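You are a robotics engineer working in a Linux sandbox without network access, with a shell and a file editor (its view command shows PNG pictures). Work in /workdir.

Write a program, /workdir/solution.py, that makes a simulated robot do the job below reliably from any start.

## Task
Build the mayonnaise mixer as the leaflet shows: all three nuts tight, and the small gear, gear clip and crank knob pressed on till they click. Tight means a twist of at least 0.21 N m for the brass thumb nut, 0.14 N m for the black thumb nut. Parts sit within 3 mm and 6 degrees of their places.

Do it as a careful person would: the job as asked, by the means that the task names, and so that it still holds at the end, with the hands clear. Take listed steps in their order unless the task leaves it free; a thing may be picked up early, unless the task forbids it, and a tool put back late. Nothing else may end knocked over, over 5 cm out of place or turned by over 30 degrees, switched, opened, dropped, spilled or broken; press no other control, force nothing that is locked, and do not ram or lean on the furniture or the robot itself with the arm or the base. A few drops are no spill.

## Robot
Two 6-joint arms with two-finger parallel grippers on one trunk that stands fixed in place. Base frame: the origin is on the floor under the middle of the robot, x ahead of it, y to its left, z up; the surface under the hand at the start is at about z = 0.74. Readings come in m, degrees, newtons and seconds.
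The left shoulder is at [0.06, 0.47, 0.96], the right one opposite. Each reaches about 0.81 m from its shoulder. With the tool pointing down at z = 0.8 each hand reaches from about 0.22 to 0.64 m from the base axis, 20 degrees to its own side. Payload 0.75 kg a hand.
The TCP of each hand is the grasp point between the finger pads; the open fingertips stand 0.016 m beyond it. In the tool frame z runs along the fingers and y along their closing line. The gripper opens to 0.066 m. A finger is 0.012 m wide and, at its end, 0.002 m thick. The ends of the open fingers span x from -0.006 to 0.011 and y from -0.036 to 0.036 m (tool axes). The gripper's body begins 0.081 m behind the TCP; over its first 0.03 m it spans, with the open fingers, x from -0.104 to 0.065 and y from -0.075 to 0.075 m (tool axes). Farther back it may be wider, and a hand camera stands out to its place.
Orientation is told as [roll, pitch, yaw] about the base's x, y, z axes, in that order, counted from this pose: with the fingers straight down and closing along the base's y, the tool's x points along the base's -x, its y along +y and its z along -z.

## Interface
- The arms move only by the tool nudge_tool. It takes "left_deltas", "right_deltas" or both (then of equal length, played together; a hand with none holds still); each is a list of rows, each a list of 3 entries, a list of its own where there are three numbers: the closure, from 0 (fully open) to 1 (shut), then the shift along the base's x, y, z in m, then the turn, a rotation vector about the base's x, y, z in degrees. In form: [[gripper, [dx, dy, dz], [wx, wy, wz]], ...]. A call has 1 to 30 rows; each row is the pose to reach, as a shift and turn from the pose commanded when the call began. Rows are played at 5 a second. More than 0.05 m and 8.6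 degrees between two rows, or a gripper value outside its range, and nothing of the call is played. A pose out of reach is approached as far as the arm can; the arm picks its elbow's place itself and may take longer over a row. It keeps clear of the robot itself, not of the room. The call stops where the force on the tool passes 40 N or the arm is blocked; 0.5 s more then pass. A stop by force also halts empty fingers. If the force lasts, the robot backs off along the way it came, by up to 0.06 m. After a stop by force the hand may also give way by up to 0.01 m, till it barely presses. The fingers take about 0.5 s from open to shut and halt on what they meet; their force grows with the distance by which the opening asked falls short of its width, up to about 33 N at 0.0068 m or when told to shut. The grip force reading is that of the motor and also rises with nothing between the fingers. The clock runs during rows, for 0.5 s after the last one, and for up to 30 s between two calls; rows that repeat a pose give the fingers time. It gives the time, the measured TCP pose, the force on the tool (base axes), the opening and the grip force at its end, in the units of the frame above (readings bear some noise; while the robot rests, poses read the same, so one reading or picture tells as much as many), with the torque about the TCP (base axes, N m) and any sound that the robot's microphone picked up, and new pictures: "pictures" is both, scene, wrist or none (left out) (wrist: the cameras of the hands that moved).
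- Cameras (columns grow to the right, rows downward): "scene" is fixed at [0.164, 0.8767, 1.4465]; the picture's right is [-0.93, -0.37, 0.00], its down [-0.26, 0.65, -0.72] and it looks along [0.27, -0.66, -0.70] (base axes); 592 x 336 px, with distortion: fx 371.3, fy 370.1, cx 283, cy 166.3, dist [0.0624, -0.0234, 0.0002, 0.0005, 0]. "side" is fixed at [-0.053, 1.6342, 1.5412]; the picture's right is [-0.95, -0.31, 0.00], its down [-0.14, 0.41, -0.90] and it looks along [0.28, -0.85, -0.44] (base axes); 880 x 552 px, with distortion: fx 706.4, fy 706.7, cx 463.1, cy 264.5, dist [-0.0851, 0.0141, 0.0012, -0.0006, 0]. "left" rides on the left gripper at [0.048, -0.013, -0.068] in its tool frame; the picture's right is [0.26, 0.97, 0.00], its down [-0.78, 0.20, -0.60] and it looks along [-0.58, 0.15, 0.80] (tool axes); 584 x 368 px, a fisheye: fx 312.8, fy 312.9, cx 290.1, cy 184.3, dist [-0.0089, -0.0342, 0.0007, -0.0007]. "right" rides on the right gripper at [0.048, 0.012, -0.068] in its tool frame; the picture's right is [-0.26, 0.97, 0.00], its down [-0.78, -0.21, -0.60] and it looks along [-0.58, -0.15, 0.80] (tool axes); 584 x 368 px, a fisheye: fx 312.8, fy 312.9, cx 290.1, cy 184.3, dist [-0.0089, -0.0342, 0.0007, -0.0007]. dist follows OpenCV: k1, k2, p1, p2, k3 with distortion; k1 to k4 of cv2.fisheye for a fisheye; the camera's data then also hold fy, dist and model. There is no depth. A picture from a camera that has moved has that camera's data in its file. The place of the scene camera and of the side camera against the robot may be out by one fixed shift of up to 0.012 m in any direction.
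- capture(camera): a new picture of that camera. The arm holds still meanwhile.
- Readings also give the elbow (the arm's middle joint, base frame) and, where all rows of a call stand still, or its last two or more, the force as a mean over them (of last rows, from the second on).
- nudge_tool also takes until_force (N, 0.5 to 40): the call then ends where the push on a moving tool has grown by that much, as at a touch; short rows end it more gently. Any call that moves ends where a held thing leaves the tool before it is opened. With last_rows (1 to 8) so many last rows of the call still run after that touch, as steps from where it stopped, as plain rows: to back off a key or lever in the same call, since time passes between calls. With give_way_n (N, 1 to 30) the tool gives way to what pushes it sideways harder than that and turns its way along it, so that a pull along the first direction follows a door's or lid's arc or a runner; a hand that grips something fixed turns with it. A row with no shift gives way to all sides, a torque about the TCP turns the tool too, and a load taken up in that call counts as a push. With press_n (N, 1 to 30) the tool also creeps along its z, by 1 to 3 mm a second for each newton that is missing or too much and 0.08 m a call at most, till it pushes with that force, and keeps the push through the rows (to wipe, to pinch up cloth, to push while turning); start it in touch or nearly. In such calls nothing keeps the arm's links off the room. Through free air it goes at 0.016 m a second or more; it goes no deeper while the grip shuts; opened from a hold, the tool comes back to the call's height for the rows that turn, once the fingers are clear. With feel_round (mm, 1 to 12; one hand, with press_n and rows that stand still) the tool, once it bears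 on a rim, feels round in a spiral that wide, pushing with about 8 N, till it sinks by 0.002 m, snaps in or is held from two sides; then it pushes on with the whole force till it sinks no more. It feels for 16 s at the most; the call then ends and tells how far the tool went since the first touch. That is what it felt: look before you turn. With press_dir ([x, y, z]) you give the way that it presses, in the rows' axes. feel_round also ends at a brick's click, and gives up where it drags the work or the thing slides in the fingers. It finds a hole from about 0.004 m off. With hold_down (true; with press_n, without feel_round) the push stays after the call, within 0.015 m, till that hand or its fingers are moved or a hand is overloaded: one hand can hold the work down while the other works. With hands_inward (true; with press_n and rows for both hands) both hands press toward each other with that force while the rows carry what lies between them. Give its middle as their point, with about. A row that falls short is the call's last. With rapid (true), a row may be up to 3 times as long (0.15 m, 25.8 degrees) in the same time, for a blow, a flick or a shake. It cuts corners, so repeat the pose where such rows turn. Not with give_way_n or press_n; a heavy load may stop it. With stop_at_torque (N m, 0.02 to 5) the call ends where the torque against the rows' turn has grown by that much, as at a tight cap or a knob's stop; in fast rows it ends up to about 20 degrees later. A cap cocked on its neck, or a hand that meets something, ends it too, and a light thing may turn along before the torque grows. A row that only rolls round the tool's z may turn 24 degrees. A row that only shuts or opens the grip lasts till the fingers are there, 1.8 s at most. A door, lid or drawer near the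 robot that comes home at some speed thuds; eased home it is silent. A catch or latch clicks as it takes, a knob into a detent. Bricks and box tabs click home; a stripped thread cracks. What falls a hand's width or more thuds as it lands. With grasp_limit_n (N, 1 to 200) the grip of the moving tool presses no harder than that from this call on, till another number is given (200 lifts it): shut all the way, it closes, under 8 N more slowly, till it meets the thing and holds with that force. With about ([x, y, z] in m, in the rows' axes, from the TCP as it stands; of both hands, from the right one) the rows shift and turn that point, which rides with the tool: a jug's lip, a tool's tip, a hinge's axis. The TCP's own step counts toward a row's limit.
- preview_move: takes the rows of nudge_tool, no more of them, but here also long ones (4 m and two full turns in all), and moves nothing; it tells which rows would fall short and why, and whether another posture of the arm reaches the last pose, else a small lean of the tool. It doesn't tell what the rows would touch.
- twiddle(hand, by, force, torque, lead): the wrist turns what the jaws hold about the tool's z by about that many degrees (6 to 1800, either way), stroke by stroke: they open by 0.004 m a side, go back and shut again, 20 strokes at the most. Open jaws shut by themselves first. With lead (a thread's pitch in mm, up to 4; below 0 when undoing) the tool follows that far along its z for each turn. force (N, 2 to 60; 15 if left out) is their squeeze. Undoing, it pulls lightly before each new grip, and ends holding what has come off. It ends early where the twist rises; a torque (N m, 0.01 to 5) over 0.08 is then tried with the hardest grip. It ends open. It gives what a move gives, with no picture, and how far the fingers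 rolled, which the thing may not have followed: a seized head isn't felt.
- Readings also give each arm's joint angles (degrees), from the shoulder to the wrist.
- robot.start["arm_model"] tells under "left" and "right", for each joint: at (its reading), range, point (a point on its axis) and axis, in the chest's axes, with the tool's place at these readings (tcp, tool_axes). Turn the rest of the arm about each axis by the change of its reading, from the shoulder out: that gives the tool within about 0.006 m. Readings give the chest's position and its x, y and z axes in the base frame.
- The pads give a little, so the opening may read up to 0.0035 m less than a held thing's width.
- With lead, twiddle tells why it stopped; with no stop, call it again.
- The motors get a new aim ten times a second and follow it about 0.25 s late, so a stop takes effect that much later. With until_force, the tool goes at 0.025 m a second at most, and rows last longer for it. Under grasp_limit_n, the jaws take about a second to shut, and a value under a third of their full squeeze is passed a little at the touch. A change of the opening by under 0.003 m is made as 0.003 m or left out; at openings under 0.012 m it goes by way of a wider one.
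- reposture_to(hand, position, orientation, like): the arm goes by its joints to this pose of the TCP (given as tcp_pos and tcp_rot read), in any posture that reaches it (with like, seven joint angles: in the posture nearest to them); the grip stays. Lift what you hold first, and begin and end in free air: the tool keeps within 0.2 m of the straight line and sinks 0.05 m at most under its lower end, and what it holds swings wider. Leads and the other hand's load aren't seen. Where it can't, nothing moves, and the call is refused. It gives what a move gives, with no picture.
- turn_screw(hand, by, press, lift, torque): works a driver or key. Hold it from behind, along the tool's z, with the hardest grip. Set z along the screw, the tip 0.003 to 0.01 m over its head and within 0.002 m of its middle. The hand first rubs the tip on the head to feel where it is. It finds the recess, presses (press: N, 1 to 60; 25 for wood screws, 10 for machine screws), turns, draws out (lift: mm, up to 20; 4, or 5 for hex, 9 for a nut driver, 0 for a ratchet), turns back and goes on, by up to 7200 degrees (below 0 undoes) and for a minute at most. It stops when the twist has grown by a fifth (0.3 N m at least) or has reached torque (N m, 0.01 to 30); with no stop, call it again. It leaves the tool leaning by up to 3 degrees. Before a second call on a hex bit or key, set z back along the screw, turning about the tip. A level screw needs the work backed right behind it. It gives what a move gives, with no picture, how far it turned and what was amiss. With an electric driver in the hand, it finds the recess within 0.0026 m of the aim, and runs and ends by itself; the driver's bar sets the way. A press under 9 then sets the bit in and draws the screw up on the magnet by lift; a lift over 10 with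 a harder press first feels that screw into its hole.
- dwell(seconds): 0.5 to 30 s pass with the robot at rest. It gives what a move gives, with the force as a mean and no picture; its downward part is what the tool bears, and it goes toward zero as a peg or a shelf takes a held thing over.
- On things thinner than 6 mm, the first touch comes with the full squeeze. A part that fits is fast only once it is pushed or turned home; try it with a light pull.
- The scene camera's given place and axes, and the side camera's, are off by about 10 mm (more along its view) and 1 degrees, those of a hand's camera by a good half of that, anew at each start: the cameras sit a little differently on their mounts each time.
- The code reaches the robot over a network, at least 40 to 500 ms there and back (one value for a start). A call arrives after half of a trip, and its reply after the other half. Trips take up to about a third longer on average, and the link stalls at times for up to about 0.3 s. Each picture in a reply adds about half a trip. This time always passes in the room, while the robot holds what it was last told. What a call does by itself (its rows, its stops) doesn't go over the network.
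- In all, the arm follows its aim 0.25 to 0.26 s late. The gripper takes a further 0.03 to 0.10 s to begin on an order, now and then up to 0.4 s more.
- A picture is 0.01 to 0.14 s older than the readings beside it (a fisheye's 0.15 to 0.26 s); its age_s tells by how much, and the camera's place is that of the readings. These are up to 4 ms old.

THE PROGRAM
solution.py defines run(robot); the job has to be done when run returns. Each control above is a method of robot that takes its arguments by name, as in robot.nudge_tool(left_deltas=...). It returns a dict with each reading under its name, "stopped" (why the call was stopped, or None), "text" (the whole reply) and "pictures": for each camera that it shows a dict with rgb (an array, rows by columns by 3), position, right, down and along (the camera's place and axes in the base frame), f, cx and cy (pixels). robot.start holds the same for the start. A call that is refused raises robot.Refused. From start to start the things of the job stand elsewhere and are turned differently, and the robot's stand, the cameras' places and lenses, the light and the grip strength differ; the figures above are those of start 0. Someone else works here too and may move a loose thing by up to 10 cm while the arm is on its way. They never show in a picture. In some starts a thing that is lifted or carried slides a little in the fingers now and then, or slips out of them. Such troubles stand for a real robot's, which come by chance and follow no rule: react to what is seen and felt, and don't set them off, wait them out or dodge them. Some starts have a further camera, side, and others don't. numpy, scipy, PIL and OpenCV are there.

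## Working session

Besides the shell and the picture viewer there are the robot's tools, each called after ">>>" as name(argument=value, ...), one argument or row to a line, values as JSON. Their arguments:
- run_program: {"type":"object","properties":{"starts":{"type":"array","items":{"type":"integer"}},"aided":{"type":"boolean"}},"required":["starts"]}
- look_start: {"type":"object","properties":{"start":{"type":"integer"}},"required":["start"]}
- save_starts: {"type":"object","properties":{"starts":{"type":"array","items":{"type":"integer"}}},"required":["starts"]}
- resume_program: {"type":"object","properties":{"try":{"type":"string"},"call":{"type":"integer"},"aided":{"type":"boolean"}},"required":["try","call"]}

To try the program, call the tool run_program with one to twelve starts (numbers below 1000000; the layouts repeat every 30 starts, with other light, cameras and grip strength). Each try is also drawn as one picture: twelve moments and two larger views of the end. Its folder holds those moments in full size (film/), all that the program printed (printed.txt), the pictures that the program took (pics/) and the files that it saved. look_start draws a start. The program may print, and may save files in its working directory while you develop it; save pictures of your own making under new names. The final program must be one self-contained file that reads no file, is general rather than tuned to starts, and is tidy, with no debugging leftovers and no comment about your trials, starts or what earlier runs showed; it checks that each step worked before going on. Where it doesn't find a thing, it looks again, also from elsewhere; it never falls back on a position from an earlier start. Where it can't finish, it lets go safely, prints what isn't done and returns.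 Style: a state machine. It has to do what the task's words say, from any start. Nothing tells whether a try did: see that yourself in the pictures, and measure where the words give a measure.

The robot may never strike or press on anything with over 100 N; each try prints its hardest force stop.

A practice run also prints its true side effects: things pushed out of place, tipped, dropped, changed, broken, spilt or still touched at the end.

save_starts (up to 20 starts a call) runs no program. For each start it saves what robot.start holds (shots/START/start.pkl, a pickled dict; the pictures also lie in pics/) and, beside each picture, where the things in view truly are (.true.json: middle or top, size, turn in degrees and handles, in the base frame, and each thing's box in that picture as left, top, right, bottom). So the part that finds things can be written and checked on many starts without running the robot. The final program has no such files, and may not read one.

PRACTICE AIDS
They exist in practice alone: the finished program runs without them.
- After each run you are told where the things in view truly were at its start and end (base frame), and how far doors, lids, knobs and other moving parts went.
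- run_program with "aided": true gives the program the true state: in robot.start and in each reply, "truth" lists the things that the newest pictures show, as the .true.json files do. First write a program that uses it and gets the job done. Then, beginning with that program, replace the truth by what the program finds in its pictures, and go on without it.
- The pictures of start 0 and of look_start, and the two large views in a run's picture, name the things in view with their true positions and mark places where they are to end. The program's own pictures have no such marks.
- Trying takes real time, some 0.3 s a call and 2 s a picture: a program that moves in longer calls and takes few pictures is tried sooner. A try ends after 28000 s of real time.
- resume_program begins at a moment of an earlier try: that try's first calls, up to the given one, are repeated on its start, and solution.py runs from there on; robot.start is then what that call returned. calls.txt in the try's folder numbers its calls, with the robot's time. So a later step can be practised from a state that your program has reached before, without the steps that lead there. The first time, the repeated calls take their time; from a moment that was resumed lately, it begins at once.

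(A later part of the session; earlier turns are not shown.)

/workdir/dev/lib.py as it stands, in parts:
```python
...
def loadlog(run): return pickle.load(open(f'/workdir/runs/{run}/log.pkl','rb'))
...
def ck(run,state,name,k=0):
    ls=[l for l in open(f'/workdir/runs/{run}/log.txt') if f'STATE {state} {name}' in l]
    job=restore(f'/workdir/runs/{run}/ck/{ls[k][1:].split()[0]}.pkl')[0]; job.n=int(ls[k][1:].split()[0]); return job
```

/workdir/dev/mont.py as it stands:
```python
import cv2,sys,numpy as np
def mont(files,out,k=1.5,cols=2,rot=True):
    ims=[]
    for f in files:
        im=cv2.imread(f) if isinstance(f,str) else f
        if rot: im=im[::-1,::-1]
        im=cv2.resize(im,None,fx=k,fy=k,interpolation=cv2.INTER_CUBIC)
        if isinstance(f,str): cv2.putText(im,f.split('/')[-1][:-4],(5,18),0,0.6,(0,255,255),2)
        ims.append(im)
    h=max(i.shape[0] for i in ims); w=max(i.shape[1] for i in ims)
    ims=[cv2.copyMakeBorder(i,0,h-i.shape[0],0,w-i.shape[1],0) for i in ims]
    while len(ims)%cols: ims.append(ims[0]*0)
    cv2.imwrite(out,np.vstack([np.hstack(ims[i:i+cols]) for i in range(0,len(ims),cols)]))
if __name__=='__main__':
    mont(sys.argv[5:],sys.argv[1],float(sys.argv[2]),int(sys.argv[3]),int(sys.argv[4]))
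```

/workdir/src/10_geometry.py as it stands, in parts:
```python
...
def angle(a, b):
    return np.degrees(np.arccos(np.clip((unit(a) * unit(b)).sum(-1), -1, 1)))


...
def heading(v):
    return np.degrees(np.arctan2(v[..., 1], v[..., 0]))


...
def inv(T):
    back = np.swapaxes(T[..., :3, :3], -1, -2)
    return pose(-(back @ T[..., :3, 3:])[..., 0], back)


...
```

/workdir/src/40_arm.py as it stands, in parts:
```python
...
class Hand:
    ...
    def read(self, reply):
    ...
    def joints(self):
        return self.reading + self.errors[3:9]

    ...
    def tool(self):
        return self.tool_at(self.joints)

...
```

```bash
cd /workdir && export OMP_NUM_THREADS=1 OPENBLAS_NUM_THREADS=1; cat > dev/t.py <<'E'
exec(open('/workdir/dev/lib.py').read())
run=sys.argv[1]; a,b=int(sys.argv[2]),int(sys.argv[3])
job=ck(run,'turn_nut','black nut',0); h=job.hand; log=loadlog(run); print(job.grip.lean,job.stroke,job.goal[:3,3],job.grip.opening)
for c in log['calls']:
    if a<=c['n']<=b and h.name+'_deltas' in c['kw']:
        h.read(c['rep']); rows=c['kw'][h.name+'_deltas']; C=h.tool@inv(job.grip.pose)
        tr=[t for t in c['rep'].get('truth',[]) if t['name']=='black thumb nut']
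        print(c['n'],f"{c['rep']['t']:.1f}",len(rows),f'{rows[-1][0]:.2f}',(np.array(rows[-1][1])*1000).round(1),'dev',(C[:3,3]-job.goal[:3,3]).round(1),f'way {heading(C[:3,0]):.0f} tilt {angle(C[:3,2],Z):.1f} elbow {h.joints[2]:.0f} open {h.opening:.1f}','F',np.array(c['rep'][h.name+'_contact_force']),tr and tr[0]['centre'])
E
python3 dev/t.py 024_start61 575 655
```

```text
-44 (np.int64(-335), np.int64(65)) [ 94.64   1.32 147.36] 40.6
575 1243.3 5 0.38 [ 6.7 -7.5  3.6] dev [-0.7 -2.3 -5.6] way 70 tilt 0.3 elbow 42 open 40.2 F [-13.4  -6.6  -0.1] [0.61, -0.053, 0.904]
576 1244.0 1 0.38 [1.4 1.9 2.3] dev [ 0.7  1.8 -2.5] way 70 tilt 0.7 elbow 40 open 40.2 F [-7.5 -2.6  0.9] [0.61, -0.053, 0.904]
577 1244.8 1 0.38 [-0.4 -1.  21.3] dev [ 0.2  0.5 -0.3] way 70 tilt 0.3 elbow 40 open 40.2 F [ 9.2  4.6 -2.9] [0.61, -0.053, 0.904]
578 1245.8 1 1.00 [0. 0. 0.] dev [ 1.  -0.5 -0.3] way 70 tilt 0.3 elbow 40 open 25.2 F [ 6.2  5.1 -0.2] [0.61, -0.054, 0.904]
579 1248.5 9 1.00 [ -7.5   7.5 -27.2] dev [ 2.8 -2.7  0.2] way 5 tilt 0.7 elbow 43 open 25.2 F [ -9.1 -11.8   2.4] [0.61, -0.054, 0.904]
580 1249.5 1 0.38 [0. 0. 0.] dev [-2.6  4.1 -4.4] way 5 tilt 0.5 elbow 43 open 40.4 F [-8.3 -9.   1. ] [0.61, -0.054, 0.904]
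581 1251.1 5 0.38 [ 6.7 -7.5  3.6] dev [ 0.3 -2.5 -5.6] way 70 tilt 0.1 elbow 42 open 40.2 F [-14.4  -7.2  -0.6] [0.61, -0.054, 0.904]
582 1251.8 1 0.38 [0.5 2.1 2.2] dev [-0.3  0.6 -3.1] way 70 tilt 0.7 elbow 41 open 40.2 F [-14.2  -7.9  -0.5] [0.61, -0.054, 0.904]
583 1252.8 1 1.00 [0. 0. 0.] dev [ 1.6 -0.1 -2.9] way 70 tilt 0.8 elbow 41 open 25.3 F [-0.7 -1.1  1.8] [0.61, -0.054, 0.904]
584 1255.6 9 1.00 [-7.4  7.3 -4.4] dev [ 3.1 -2.9 -2.6] way 5 tilt 0.4 elbow 42 open 25.3 F [ -7.9 -10.5   0.1] [0.61, -0.054, 0.904]
585 1256.6 1 0.38 [0. 0. 0.] dev [-2.9  3.6 -3.1] way 5 tilt 0.1 elbow 41 open 40.4 F [-11.7 -12.7   0.5] [0.61, -0.054, 0.904]
586 1258.1 5 0.38 [ 6.7 -7.5  3.6] dev [-0.2  0.8 -3.3] way 69 tilt 0.3 elbow 40 open 40.4 F [-13.6  -7.5  -0.4] [0.61, -0.054, 0.904]
587 1259.1 1 1.00 [0. 0. 0.] dev [ 1.5 -0.2 -2.6] way 70 tilt 0.1 elbow 40 open 25.3 F [-1.2 -1.4  1. ] [0.61, -0.055, 0.904]
588 1262.3 9 1.00 [-6.5  6.6 -4.3] dev [ 4.1 -3.4 -2.4] way 5 tilt 0.8 elbow 43 open 25.3 F [ -8.4 -11.5   0.9] [0.61, -0.055, 0.904]
589 1263.2 1 0.38 [0. 0. 0.] dev [-1.7  3.3 -3.5] way 5 tilt 0.6 elbow 43 open 40.4 F [-8.9 -9.5  0.5] [0.61, -0.055, 0.904]
590 1264.8 5 0.38 [ 6.7 -7.5  3.6] dev [-0.4  0.4 -5.2] way 70 tilt 0.3 elbow 41 open 40.4 F [-13.5  -7.2  -0.3] [0.61, -0.055, 0.904]
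591 1265.8 1 1.00 [0. 0. 0.] dev [ 1.9 -1.  -3.9] way 70 tilt 0.6 elbow 40 open 25.2 F [-12.   -6.3   0.1] [0.611, -0.055, 0.904]
592 1269.0 9 1.00 [-6.3  7.1 -2.7] dev [ 3.9 -4.2 -3.6] way 5 tilt 1.0 elbow 45 open 25.3 F [-3.3 -7.2  0.3] [0.611, -0.055, 0.904]
593 1269.9 1 0.38 [0. 0. 0.] dev [-4.   2.2 -4.5] way 5 tilt 0.5 elbow 44 open 40.4 F [-8.5 -9.5 -0.1] [0.611, -0.055, 0.903]
594 1271.6 5 0.38 [ 6.7 -7.5  3.6] dev [-0.9  1.2 -4. ] way 70 tilt 0.3 elbow 40 open 40.4 F [-13.7  -7.1  -0.8] [0.611, -0.055, 0.904]
595 1272.6 1 0.38 [ 1.9 -1.4 -0.7] dev [ 0.2  1.  -4.5] way 70 tilt 0.5 elbow 39 open 40.4 F [-11.1  -5.3   0.4] [0.611, -0.055, 0.904]
596 1273.6 1 1.00 [0. 0. 0.] dev [ 2.4 -0.3 -4.5] way 70 tilt 0.2 elbow 39 open 25.3 F [ 2.3 -0.5  2.1] [0.611, -0.055, 0.904]
597 1276.0 9 1.00 [-8.   7.3 -3.5] dev [ 4.8 -4.4 -4. ] way 4 tilt 0.6 elbow 42 open 25.3 F [-4.7 -8.8  0. ] [0.611, -0.056, 0.903]
598 1277.0 1 0.38 [0. 0. 0.] dev [-0.8  2.4 -4.2] way 5 tilt 0.5 elbow 42 open 40.4 F [-4.2 -4.6 -0.3] [0.611, -0.056, 0.903]
599 1278.7 5 0.38 [ 6.7 -7.5  3.6] dev [ 0.5 -2.1 -3.8] way 70 tilt 0.1 elbow 41 open 40.4 F [-13.7  -6.2  -0.1] [0.611, -0.056, 0.903]
600 1279.5 1 0.38 [-2.1  0.6 -6.6] dev [-1.   0.  -5.3] way 70 tilt 0.7 elbow 42 open 40.4 F [2.6 1.3 3. ] [0.611, -0.056, 0.903]
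601 1280.5 1 1.00 [0. 0. 0.] dev [ 1.8 -2.3 -5.7] way 69 tilt 0.6 elbow 42 open 25.2 F [-3.1 -1.8  0.8] [0.611, -0.056, 0.903]
602 1282.8 9 1.00 [-4.6  9.   3.1] dev [ 3.8 -5.  -5.7] way 4 tilt 0.6 elbow 41 open 25.2 F [-11.  -13.2  -2.2] [0.611, -0.056, 0.903]
603 1283.8 1 0.38 [0. 0. 0.] dev [ 0.3  1.8 -3.6] way 5 tilt 0.1 elbow 41 open 40.5 F [5.  3.6 1.8] [0.611, -0.056, 0.903]
604 1285.4 5 0.38 [ 6.7 -7.5  3.6] dev [ 1.6 -1.  -3.7] way 69 tilt 0.5 elbow 40 open 40.2 F [-14.1  -7.2   0.5] [0.611, -0.056, 0.903]
605 1286.2 1 0.38 [-1.5  0.8  0.3] dev [-0.4  1.6 -3.1] way 70 tilt 0.3 elbow 39 open 40.2 F [-14.5  -6.9  -0.3] [0.611, -0.056, 0.903]
606 1286.9 1 0.38 [ 0.4 -1.3 -0.6] dev [ 0.5  1.4 -2.9] way 70 tilt 0.2 elbow 39 open 40.2 F [1.3 0.8 1.5] [0.611, -0.056, 0.903]
607 1287.9 1 1.00 [0. 0. 0.] dev [ 2.9 -0.4 -3.3] way 70 tilt 0.1 elbow 39 open 25.3 F [10.   4.2  3.5] [0.611, -0.056, 0.903]
608 1290.3 9 1.00 [-7.3  7.2 -5. ] dev [ 5.9 -5.1 -2.7] way 4 tilt 1.1 elbow 43 open 25.2 F [-2.9 -8.5 -0.4] [0.611, -0.056, 0.903]
609 1291.2 1 0.38 [0. 0. 0.] dev [-2.9  1.2 -4.7] way 5 tilt 0.2 elbow 43 open 40.4 F [-12.  -12.8   0.4] [0.611, -0.056, 0.903]
610 1292.8 5 0.38 [ 6.7 -7.5  3.6] dev [-1.  -1.1 -6.3] way 69 tilt 0.2 elbow 42 open 40.2 F [-12.7  -7.3   1. ] [0.611, -0.056, 0.903]
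611 1293.6 1 0.38 [-0.8 -0.4 -6.7] dev [-0.7  0.5 -7.3] way 70 tilt 0.5 elbow 42 open 40.2 F [2.4 0.7 2.5] [0.611, -0.056, 0.903]
612 1294.4 1 0.38 [ 2.9  0.9 29.7] dev [ 0.4  0.9 -2.7] way 70 tilt 0.6 elbow 41 open 40.2 F [ 0.2  0.6 -3.6] [0.611, -0.056, 0.903]
613 1295.3 1 1.00 [0. 0. 0.] dev [ 2.9 -1.3 -1.5] way 70 tilt 0.8 elbow 41 open 25.6 F [14.8  6.2  1.2] [0.611, -0.057, 0.903]
614 1297.7 9 1.00 [ -7.6   7.2 -26.3] dev [ 6.2 -5.7 -1.4] way 4 tilt 0.8 elbow 42 open 25.6 F [ -9.1 -11.8   0.9] [0.611, -0.057, 0.903]
615 1298.7 1 0.38 [0. 0. 0.] dev [ 1.1  1.  -2.1] way 5 tilt 0.8 elbow 42 open 40.8 F [ 0.7 -1.3  1.9] [0.611, -0.057, 0.903]
616 1300.3 5 0.38 [ 6.7 -7.5  3.6] dev [ 0.4 -0.7 -5.5] way 70 tilt 0.2 elbow 41 open 40.6 F [-12.9  -6.2  -0.4] [0.611, -0.057, 0.903]
617 1301.2 1 1.00 [0. 0. 0.] dev [ 2.9 -2.2 -4.5] way 70 tilt 0.3 elbow 41 open 25.5 F [-3.9 -2.5  0. ] [0.611, -0.057, 0.903]
618 1304.0 9 1.00 [-7.1  8.1 -3.5] dev [ 5.2 -6.1 -4.2] way 4 tilt 0.6 elbow 43 open 25.5 F [ -7.5 -10.8   0.7] [0.611, -0.057, 0.902]
619 1305.0 1 0.38 [0. 0. 0.] dev [ 0.4  0.8 -4.2] way 5 tilt 0.7 elbow 43 open 40.6 F [ 1.1 -0.1  2.6] [0.611, -0.057, 0.902]
620 1306.8 5 0.38 [ 6.7 -7.5  3.6] dev [-0.6  1.  -5.1] way 70 tilt 0.3 elbow 40 open 40.4 F [-14.7  -8.6   0. ] [0.611, -0.057, 0.902]
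621 1307.7 1 1.00 [0. 0. 0.] dev [ 3.3 -1.8 -5.2] way 70 tilt 0.3 elbow 40 open 25.2 F [-13.1  -6.4   0.7] [0.612, -0.058, 0.902]
622 1310.5 9 1.00 [-6.2  6.6 -4.1] dev [ 6.6 -6.6 -4.7] way 4 tilt 0.7 elbow 43 open 25.2 F [ -5.5 -10.5  -0.8] [0.612, -0.058, 0.902]
623 1311.5 1 0.38 [0. 0. 0.] dev [ 0.6 -0.1 -5.8] way 5 tilt 0.5 elbow 43 open 40.4 F [0.6 0.6 1.2] [0.612, -0.058, 0.902]
624 1313.2 5 0.38 [ 6.7 -7.5  3.6] dev [-0.8 -0.9 -5.8] way 70 tilt 0.2 elbow 42 open 40.2 F [-13.7  -7.4  -0.1] [0.612, -0.058, 0.902]
625 1314.0 1 0.38 [-0.9 -0.5 -6.2] dev [ 0.4  0.  -5.1] way 70 tilt 0.6 elbow 42 open 40.2 F [2.5 0.6 2.4] [0.612, -0.058, 0.902]
626 1315.0 1 1.00 [0. 0. 0.] dev [ 3.3 -2.8 -6.8] way 69 tilt 0.6 elbow 42 open 25.2 F [-4.3 -2.4  0.6] [0.612, -0.058, 0.902]
627 1318.2 9 1.00 [-5.3  8.8  2.5] dev [ 6.6 -7.4 -6.8] way 4 tilt 0.3 elbow 42 open 25.2 F [ -9.7 -12.7   0.9] [0.612, -0.058, 0.902]
628 1319.1 1 0.38 [0. 0. 0.] dev [ 2.1 -0.5 -6.2] way 4 tilt 0.4 elbow 41 open 40.4 F [-3.2 -4.6  1. ] [0.612, -0.058, 0.902]
629 1320.7 5 0.38 [ 6.7 -7.5  3.6] dev [ 2.  -0.1 -6.9] way 69 tilt 0.2 elbow 40 open 40.2 F [-13.3  -7.7   0.1] [0.612, -0.058, 0.902]
630 1321.5 1 0.38 [-1.9  0.1 -0.5] dev [-0.1  1.  -5.9] way 70 tilt 0.4 elbow 39 open 40.2 F [-14.6  -7.4  -0.6] [0.612, -0.058, 0.902]
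631 1322.4 1 1.00 [0. 0. 0.] dev [ 4.1 -3.  -6.3] way 70 tilt 0.0 elbow 39 open 25.0 F [-5.7 -2.9  0. ] [0.612, -0.059, 0.902]
632 1324.8 9 1.00 [-6.7  6.8 -3.2] dev [ 6.6 -8.7 -5.7] way 4 tilt 0.4 elbow 43 open 25.0 F [ -3.8 -10.5  -0.1] [0.611, -0.06, 0.902]
633 1325.8 1 0.38 [0. 0. 0.] dev [ 0.2 -1.9 -6.2] way 4 tilt 0.1 elbow 43 open 40.4 F [-7.8 -9.  -1.4] [0.611, -0.06, 0.902]
634 1327.5 5 0.38 [ 6.7 -7.5  3.6] dev [-1.2  0.2 -4.8] way 70 tilt 0.0 elbow 41 open 40.0 F [-14.5  -7.9   0. ] [0.611, -0.06, 0.902]
635 1328.5 1 1.00 [0. 0. 0.] dev [ 3.6 -3.7 -4.2] way 70 tilt 0.6 elbow 41 open 25.2 F [-1.9 -1.7  2.5] [0.612, -0.06, 0.902]
636 1331.6 9 1.00 [-5.6  7.2 -5.1] dev [ 6.7 -8.6 -4.1] way 4 tilt 0.6 elbow 43 open 25.2 F [ -7.6 -11.8   0.5] [0.611, -0.06, 0.902]
637 1332.4 1 0.38 [0. 0. 0.] dev [ 0.9 -1.9 -7.2] way 4 tilt 0.2 elbow 42 open 40.4 F [-11.3 -13.6  -0.2] [0.612, -0.06, 0.902]
638 1334.2 5 0.38 [ 6.7 -7.5  3.6] dev [-1.   0.1 -5.8] way 70 tilt 0.1 elbow 41 open 40.2 F [-14.6  -7.4  -0.4] [0.612, -0.06, 0.902]
639 1335.2 1 1.00 [0. 0. 0.] dev [ 3.8 -3.8 -5.1] way 70 tilt 0.6 elbow 41 open 25.3 F [6.8 2.7 3.2] [0.612, -0.06, 0.902]
640 1338.3 9 1.00 [-5.7  7.4 -4.3] dev [ 7.3 -9.1 -4.9] way 4 tilt 0.1 elbow 42 open 25.3 F [-10.9 -12.8   0.1] [0.612, -0.06, 0.901]
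641 1339.3 1 0.38 [0. 0. 0.] dev [ 3.2 -2.2 -4.5] way 4 tilt 0.3 elbow 42 open 40.8 F [-2.5 -5.1  2. ] [0.612, -0.06, 0.901]
642 1340.9 5 0.38 [ 6.7 -7.5  3.6] dev [  1.5  -1.6 -10.1] way 69 tilt 0.4 elbow 41 open 40.4 F [-13.8  -7.3   0.1] [0.612, -0.06, 0.901]
643 1341.7 1 0.38 [-0.9  1.6 25.1] dev [2.1 3.1 8.7] way 70 tilt 1.1 elbow 38 open 40.4 F [-9.3 -5.4 -1.7] [0.612, -0.06, 0.901]
644 1343.2 5 0.38 [ -2.9  -2.5 -37.3] dev [ -2.1  -0.3 -15.8] way 70 tilt 1.3 elbow 40 open 40.4 F [2.2 2.1 2.4] [0.612, -0.06, 0.901]
645 1344.2 1 1.00 [0. 0. 0.] dev [  3.5  -4.4 -16.1] way 69 tilt 0.8 elbow 40 open 23.6 F [3.1 1.2 1.2] [0.612, -0.061, 0.901]
646 1348.2 9 1.00 [-4.1  8.6  8.2] dev [  6.7 -11.5 -16. ] way 4 tilt 0.7 elbow 43 open 23.6 F [ -7.1 -11.2  -3.9] [0.611, -0.063, 0.901]
647 1349.2 1 0.38 [0. 0. 0.] dev [  1.4  -4.7 -13.7] way 4 tilt 0.6 elbow 43 open 40.6 F [ -9.2 -10.8  -1.5] [0.611, -0.063, 0.901]
648 1350.7 5 0.38 [ 6.7 -7.5  3.6] dev [ 1.1 -0.8 -8. ] way 69 tilt 0.3 elbow 41 open 40.5 F [-12.6  -7.4   0.3] [0.611, -0.063, 0.901]
649 1351.6 1 0.38 [-1.   0.6  0.3] dev [-1.5  1.5 -8.6] way 70 tilt 0.3 elbow 40 open 40.5 F [-10.9  -5.8   0.8] [0.611, -0.063, 0.901]
650 1352.4 1 0.38 [ 1.9 -1.1 -0.7] dev [-0.1  1.  -8.7] way 70 tilt 0.2 elbow 40 open 40.5 F [2.7 1.5 1.3] [0.611, -0.063, 0.901]
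651 1353.3 1 1.00 [0. 0. 0.] dev [ 4.4 -2.9 -8.4] way 69 tilt 0.3 elbow 40 open 25.0 F [3.6 1.3 1.4] [0.611, -0.063, 0.901]
652 1355.8 9 1.00 [-7.8  7.2 -1.8] dev [  9.6 -12.9  -7.9] way 4 tilt 0.4 elbow 43 open 24.9 F [ -4.4 -11.1   0.1] [0.61, -0.064, 0.901]
653 1356.8 1 0.38 [0. 0. 0.] dev [ 2.7 -6.1 -7.4] way 4 tilt 0.2 elbow 43 open 41.3 F [-11.3 -14.7  -1.2] [0.61, -0.064, 0.901]
654 1358.6 5 0.38 [ 6.7 -7.5  3.6] dev [-1.  -1.9 -7.1] way 70 tilt 0.2 elbow 42 open 40.9 F [-13.8  -7.3  -0.4] [0.61, -0.064, 0.901]
655 1359.3 1 0.38 [-0.8  0.2 -6.7] dev [-0.8  0.3 -8.5] way 70 tilt 0.5 elbow 42 open 40.9 F [-1.8 -1.7  2.8] [0.61, -0.064, 0.901]
```

```bash
cd /workdir && grep -n "SETBACK" runs/024_start62/log.txt | cut -c1-140; awk '/STATE choose_part brass nut/{c++} c>=2' runs/024_start62/log.txt | grep -v "stroke\|STATE turn_nut" | cut -c1-170 | head -90
```

```text
165:[134 375s cpu99] SETBACK the right hand did not get through (stopped in row 7 (right hand): the held thing left the tool; the commanded 
175:[142 396s cpu103] SETBACK there is no way to take the brass nut
182:[144 401s cpu104] SETBACK there is no way to take the brass nut
189:[146 407s cpu105] SETBACK there is no way to take the brass nut
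196:[148 412s cpu106] SETBACK there is no way to take the brass nut
203:[150 418s cpu108] SETBACK there is no way to take the brass nut
209:[152 426s cpu108] SETBACK the brass nut is not where it was
224:[166 455s cpu112] SETBACK the right arm did not get through (stopped in row 5 (right hand): the held thing left the tool; the commanded 
470:[540 1258s cpu134] SETBACK the fingers missed the black nut
547:[657 1504s cpu138] SETBACK the oil dripper is not where it was
597:[703 1615s cpu146] SETBACK the needle is not where it was
631:[731 1700s cpu158] SETBACK the needle is not where it was
[142 396s cpu103] STATE choose_part brass nut
[142 396s cpu103] STATE look_at_part brass nut
[144 401s cpu104] spot brass nut 0.5 376 [-0.12  3.77 -1.24] 179.5 0.0
[144 401s cpu104] STATE plan_move brass nut
[144 401s cpu104] STATE make_room brass nut
[144 401s cpu104] SETBACK there is no way to take the brass nut
[144 401s cpu104] STATE recover brass nut
[144 401s cpu104] STATE choose_part brass nut
[144 401s cpu104] STATE look_at_part brass nut
[146 407s cpu105] spot brass nut 0.52 343 [-0.17 -2.37 -0.84] 170.81 0.0
[146 407s cpu105] STATE plan_move brass nut
[146 407s cpu105] STATE make_room brass nut
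[146 407s cpu105] SETBACK there is no way to take the brass nut
[146 407s cpu105] STATE recover brass nut
[146 407s cpu105] STATE choose_part brass nut
[146 407s cpu105] STATE look_at_part brass nut
[148 412s cpu106] spot brass nut 0.7 380 [ 1.16 -0.61  2.42] 179.39 0.0
[148 412s cpu106] STATE plan_move brass nut
[148 412s cpu106] STATE make_room brass nut
[148 412s cpu106] SETBACK there is no way to take the brass nut
[148 412s cpu106] STATE recover brass nut
[148 412s cpu106] STATE choose_part brass nut
[148 412s cpu106] STATE look_at_part brass nut
[150 418s cpu107] spot brass nut 0.78 384 [ 0.32 -0.74  0.34] 179.36 0.0
[150 418s cpu107] STATE plan_move brass nut
[150 418s cpu108] STATE make_room brass nut
[150 418s cpu108] SETBACK there is no way to take the brass nut
[150 418s cpu108] STATE give_up brass nut
[150 418s cpu108] SKIPPED brass nut
[150 418s cpu108] STATE choose_part brass nut
[150 418s cpu108] STATE look_at_part brass nut
[152 426s cpu108] spot brass nut 0.01 393 [-8.03  2.86 -5.3 ] 91.85 1.42
[152 426s cpu108] SETBACK the brass nut is not where it was
[152 426s cpu108] STATE recover brass nut
[152 426s cpu108] STATE choose_part brass nut
[152 426s cpu108] STATE search_part brass nut
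[156 435s cpu109] claim brass nut 0.72 [-110.41 -364.99    4.31] True
[156 435s cpu109] STATE look_at_part brass nut
[158 441s cpu110] spot brass nut 0.56 358 [0.19 0.24 2.17] 0.91 -3.09
[158 441s cpu111] spot large gear 0.6 763 [-0.63 -0.07  0.13] 0.59 -0.3
[158 441s cpu111] STATE plan_move brass nut
[158 441s cpu112] plan right 2.6 least 1.17 1.22 lean -10 [ 0.   0.  10.5] 43.4
[158 441s cpu112] STATE take_part brass nut
[159 445s cpu112] last look 0.63 182 [ 0.01  0.33 -2.43  0.23 -0.93  0.  ]
[164 451s cpu112] gripped 28.9 29.4 [-0.38 -0.83 -0.38  0.03 -0.3  -0.21] 32.8
[165 453s cpu112] in hand 0.5 146 28.9 [ 0.37  0.2  -1.4  -0.97  0.23  0.31]
[165 453s cpu112] STATE carry_part brass nut
[166 455s cpu112] SETBACK the right arm did not get through (stopped in row 5 (right hand): the held thing left the tool; the commanded pose is now the measured one)
[166 455s cpu112] STATE recover brass nut
[167 456s cpu112] STATE choose_part brass nut
[167 456s cpu112] STATE search_part brass nut
[171 465s cpu120] claim brass nut 0.78 [-173.17  -92.25    9.44] True
[171 465s cpu120] claim brass nut 0.55 [ -81.84 -305.84   12.18] False
[171 465s cpu120] STATE look_at_part brass nut
[173 478s cpu121] spot brass nut 0.56 337 [ 3.11 -1.28 -2.21] 2.94 -2.63
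[173 478s cpu121] spot clip 0.91 182 [-1.46 -0.41  0.04] 0.83 -0.08
[173 478s cpu121] STATE plan_move brass nut
[173 478s cpu121] plan right 2.52 least 1.14 1.22 lean -10 [ 0.   0.  10.5] 43.4
[173 478s cpu121] STATE take_part brass nut
[174 482s cpu121] last look 0.64 182 [ 0.51  0.37 -1.18 -0.33  1.64  0.  ]
[177 486s cpu121] gripped 28.1 29.4 [-0.67  0.03  0.36 -0.15  0.03 -0.09] 33.0
[178 488s cpu122] in hand 0.48 137 28.1 [ 0.17  0.5  -0.82  1.49 -0.29 -0.46]
[178 488s cpu122] STATE carry_part brass nut
[180 492s cpu122] in hand 0.49 138 28.1 [-0.27  0.1   0.46  0.31  0.05 -0.09]
[180 492s cpu122] parent 0.71 135 [ 1.85  0.14 -0.37  0.07  0.31  0.45]
[180 492s cpu122] STATE fit_part brass nut
[181 493s cpu122] aimed [ 0.01  0.12 13.4  -0.41 -0.72  0.1 ]
[182 495s cpu122] entering 0 -1.59 [-0.16  0.87]
[183 496s cpu122] entering 2 -4.16 [-1.28  0.32]
[183 496s cpu122] STATE start_nut brass nut
[187 504s cpu122] STATE check_part brass nut
[189 511s cpu122] mixer 0.9 621 [1.09 0.83 0.68 0.13 0.13 0.37]
[189 511s cpu122] CHECK brass nut 0.63 370 [-0.47 -1.11  5.31] 0.99 TRUE [-15 -85 132] z [125 140] tilt 0
[189 511s cpu122] STATE reach_for_nut brass nut
[191 522s cpu122] nut 0.58 [-1.29 -0.39 -0.57 -0.43  0.24 -0.  ]
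[324 844s cpu124] last bit 0.55  [57.0, -4.0]
[326 846s cpu124] STATE check_part brass nut
[328 854s cpu124] mixer 0.86 821 [-1.4  -0.88  0.86  0.2   0.04  0.17]
[328 854s cpu124] CHECK brass nut 0.68 369 [-0.21 -1.09 -1.67] 0.94 TRUE [-15 -85 125] z [118 133] tilt 0
[328 854s cpu124] STATE choose_part brass nut
[328 854s cpu124] STATE look_at_part small gear
[330 864s cpu125] spot small gear 0.75 430 [-1.52 -1.41 -0.28] 0.67 -0.46
[330 864s cpu125] STATE plan_move small gear
[330 864s cpu125] plan right 3.22 least 1.45 1.64 lean -20 [ 0.   0.  17.5] 32.8
[330 864s cpu125] STATE take_part small gear
[331 866s cpu125] last look 0.78 212 [-0.    0.58 -0.05  0.47 -0.84 -0.23]
[335 870s cpu125] gripped 15.9 16.8 [-2.22  0.8   0.21 -0.2  -0.51 -0.12] 33.3
[336 873s cpu125] in hand 0.45 138 15.9 [-1.87  0.72  1.18  0.43  4.84 -2.59]
[336 873s cpu125] STATE carry_part small gear
[338 877s cpu125] in hand 0.46 135 15.9 [ 0.92 -0.4  -0.33 -0.55 -6.18  2.5 ]
```

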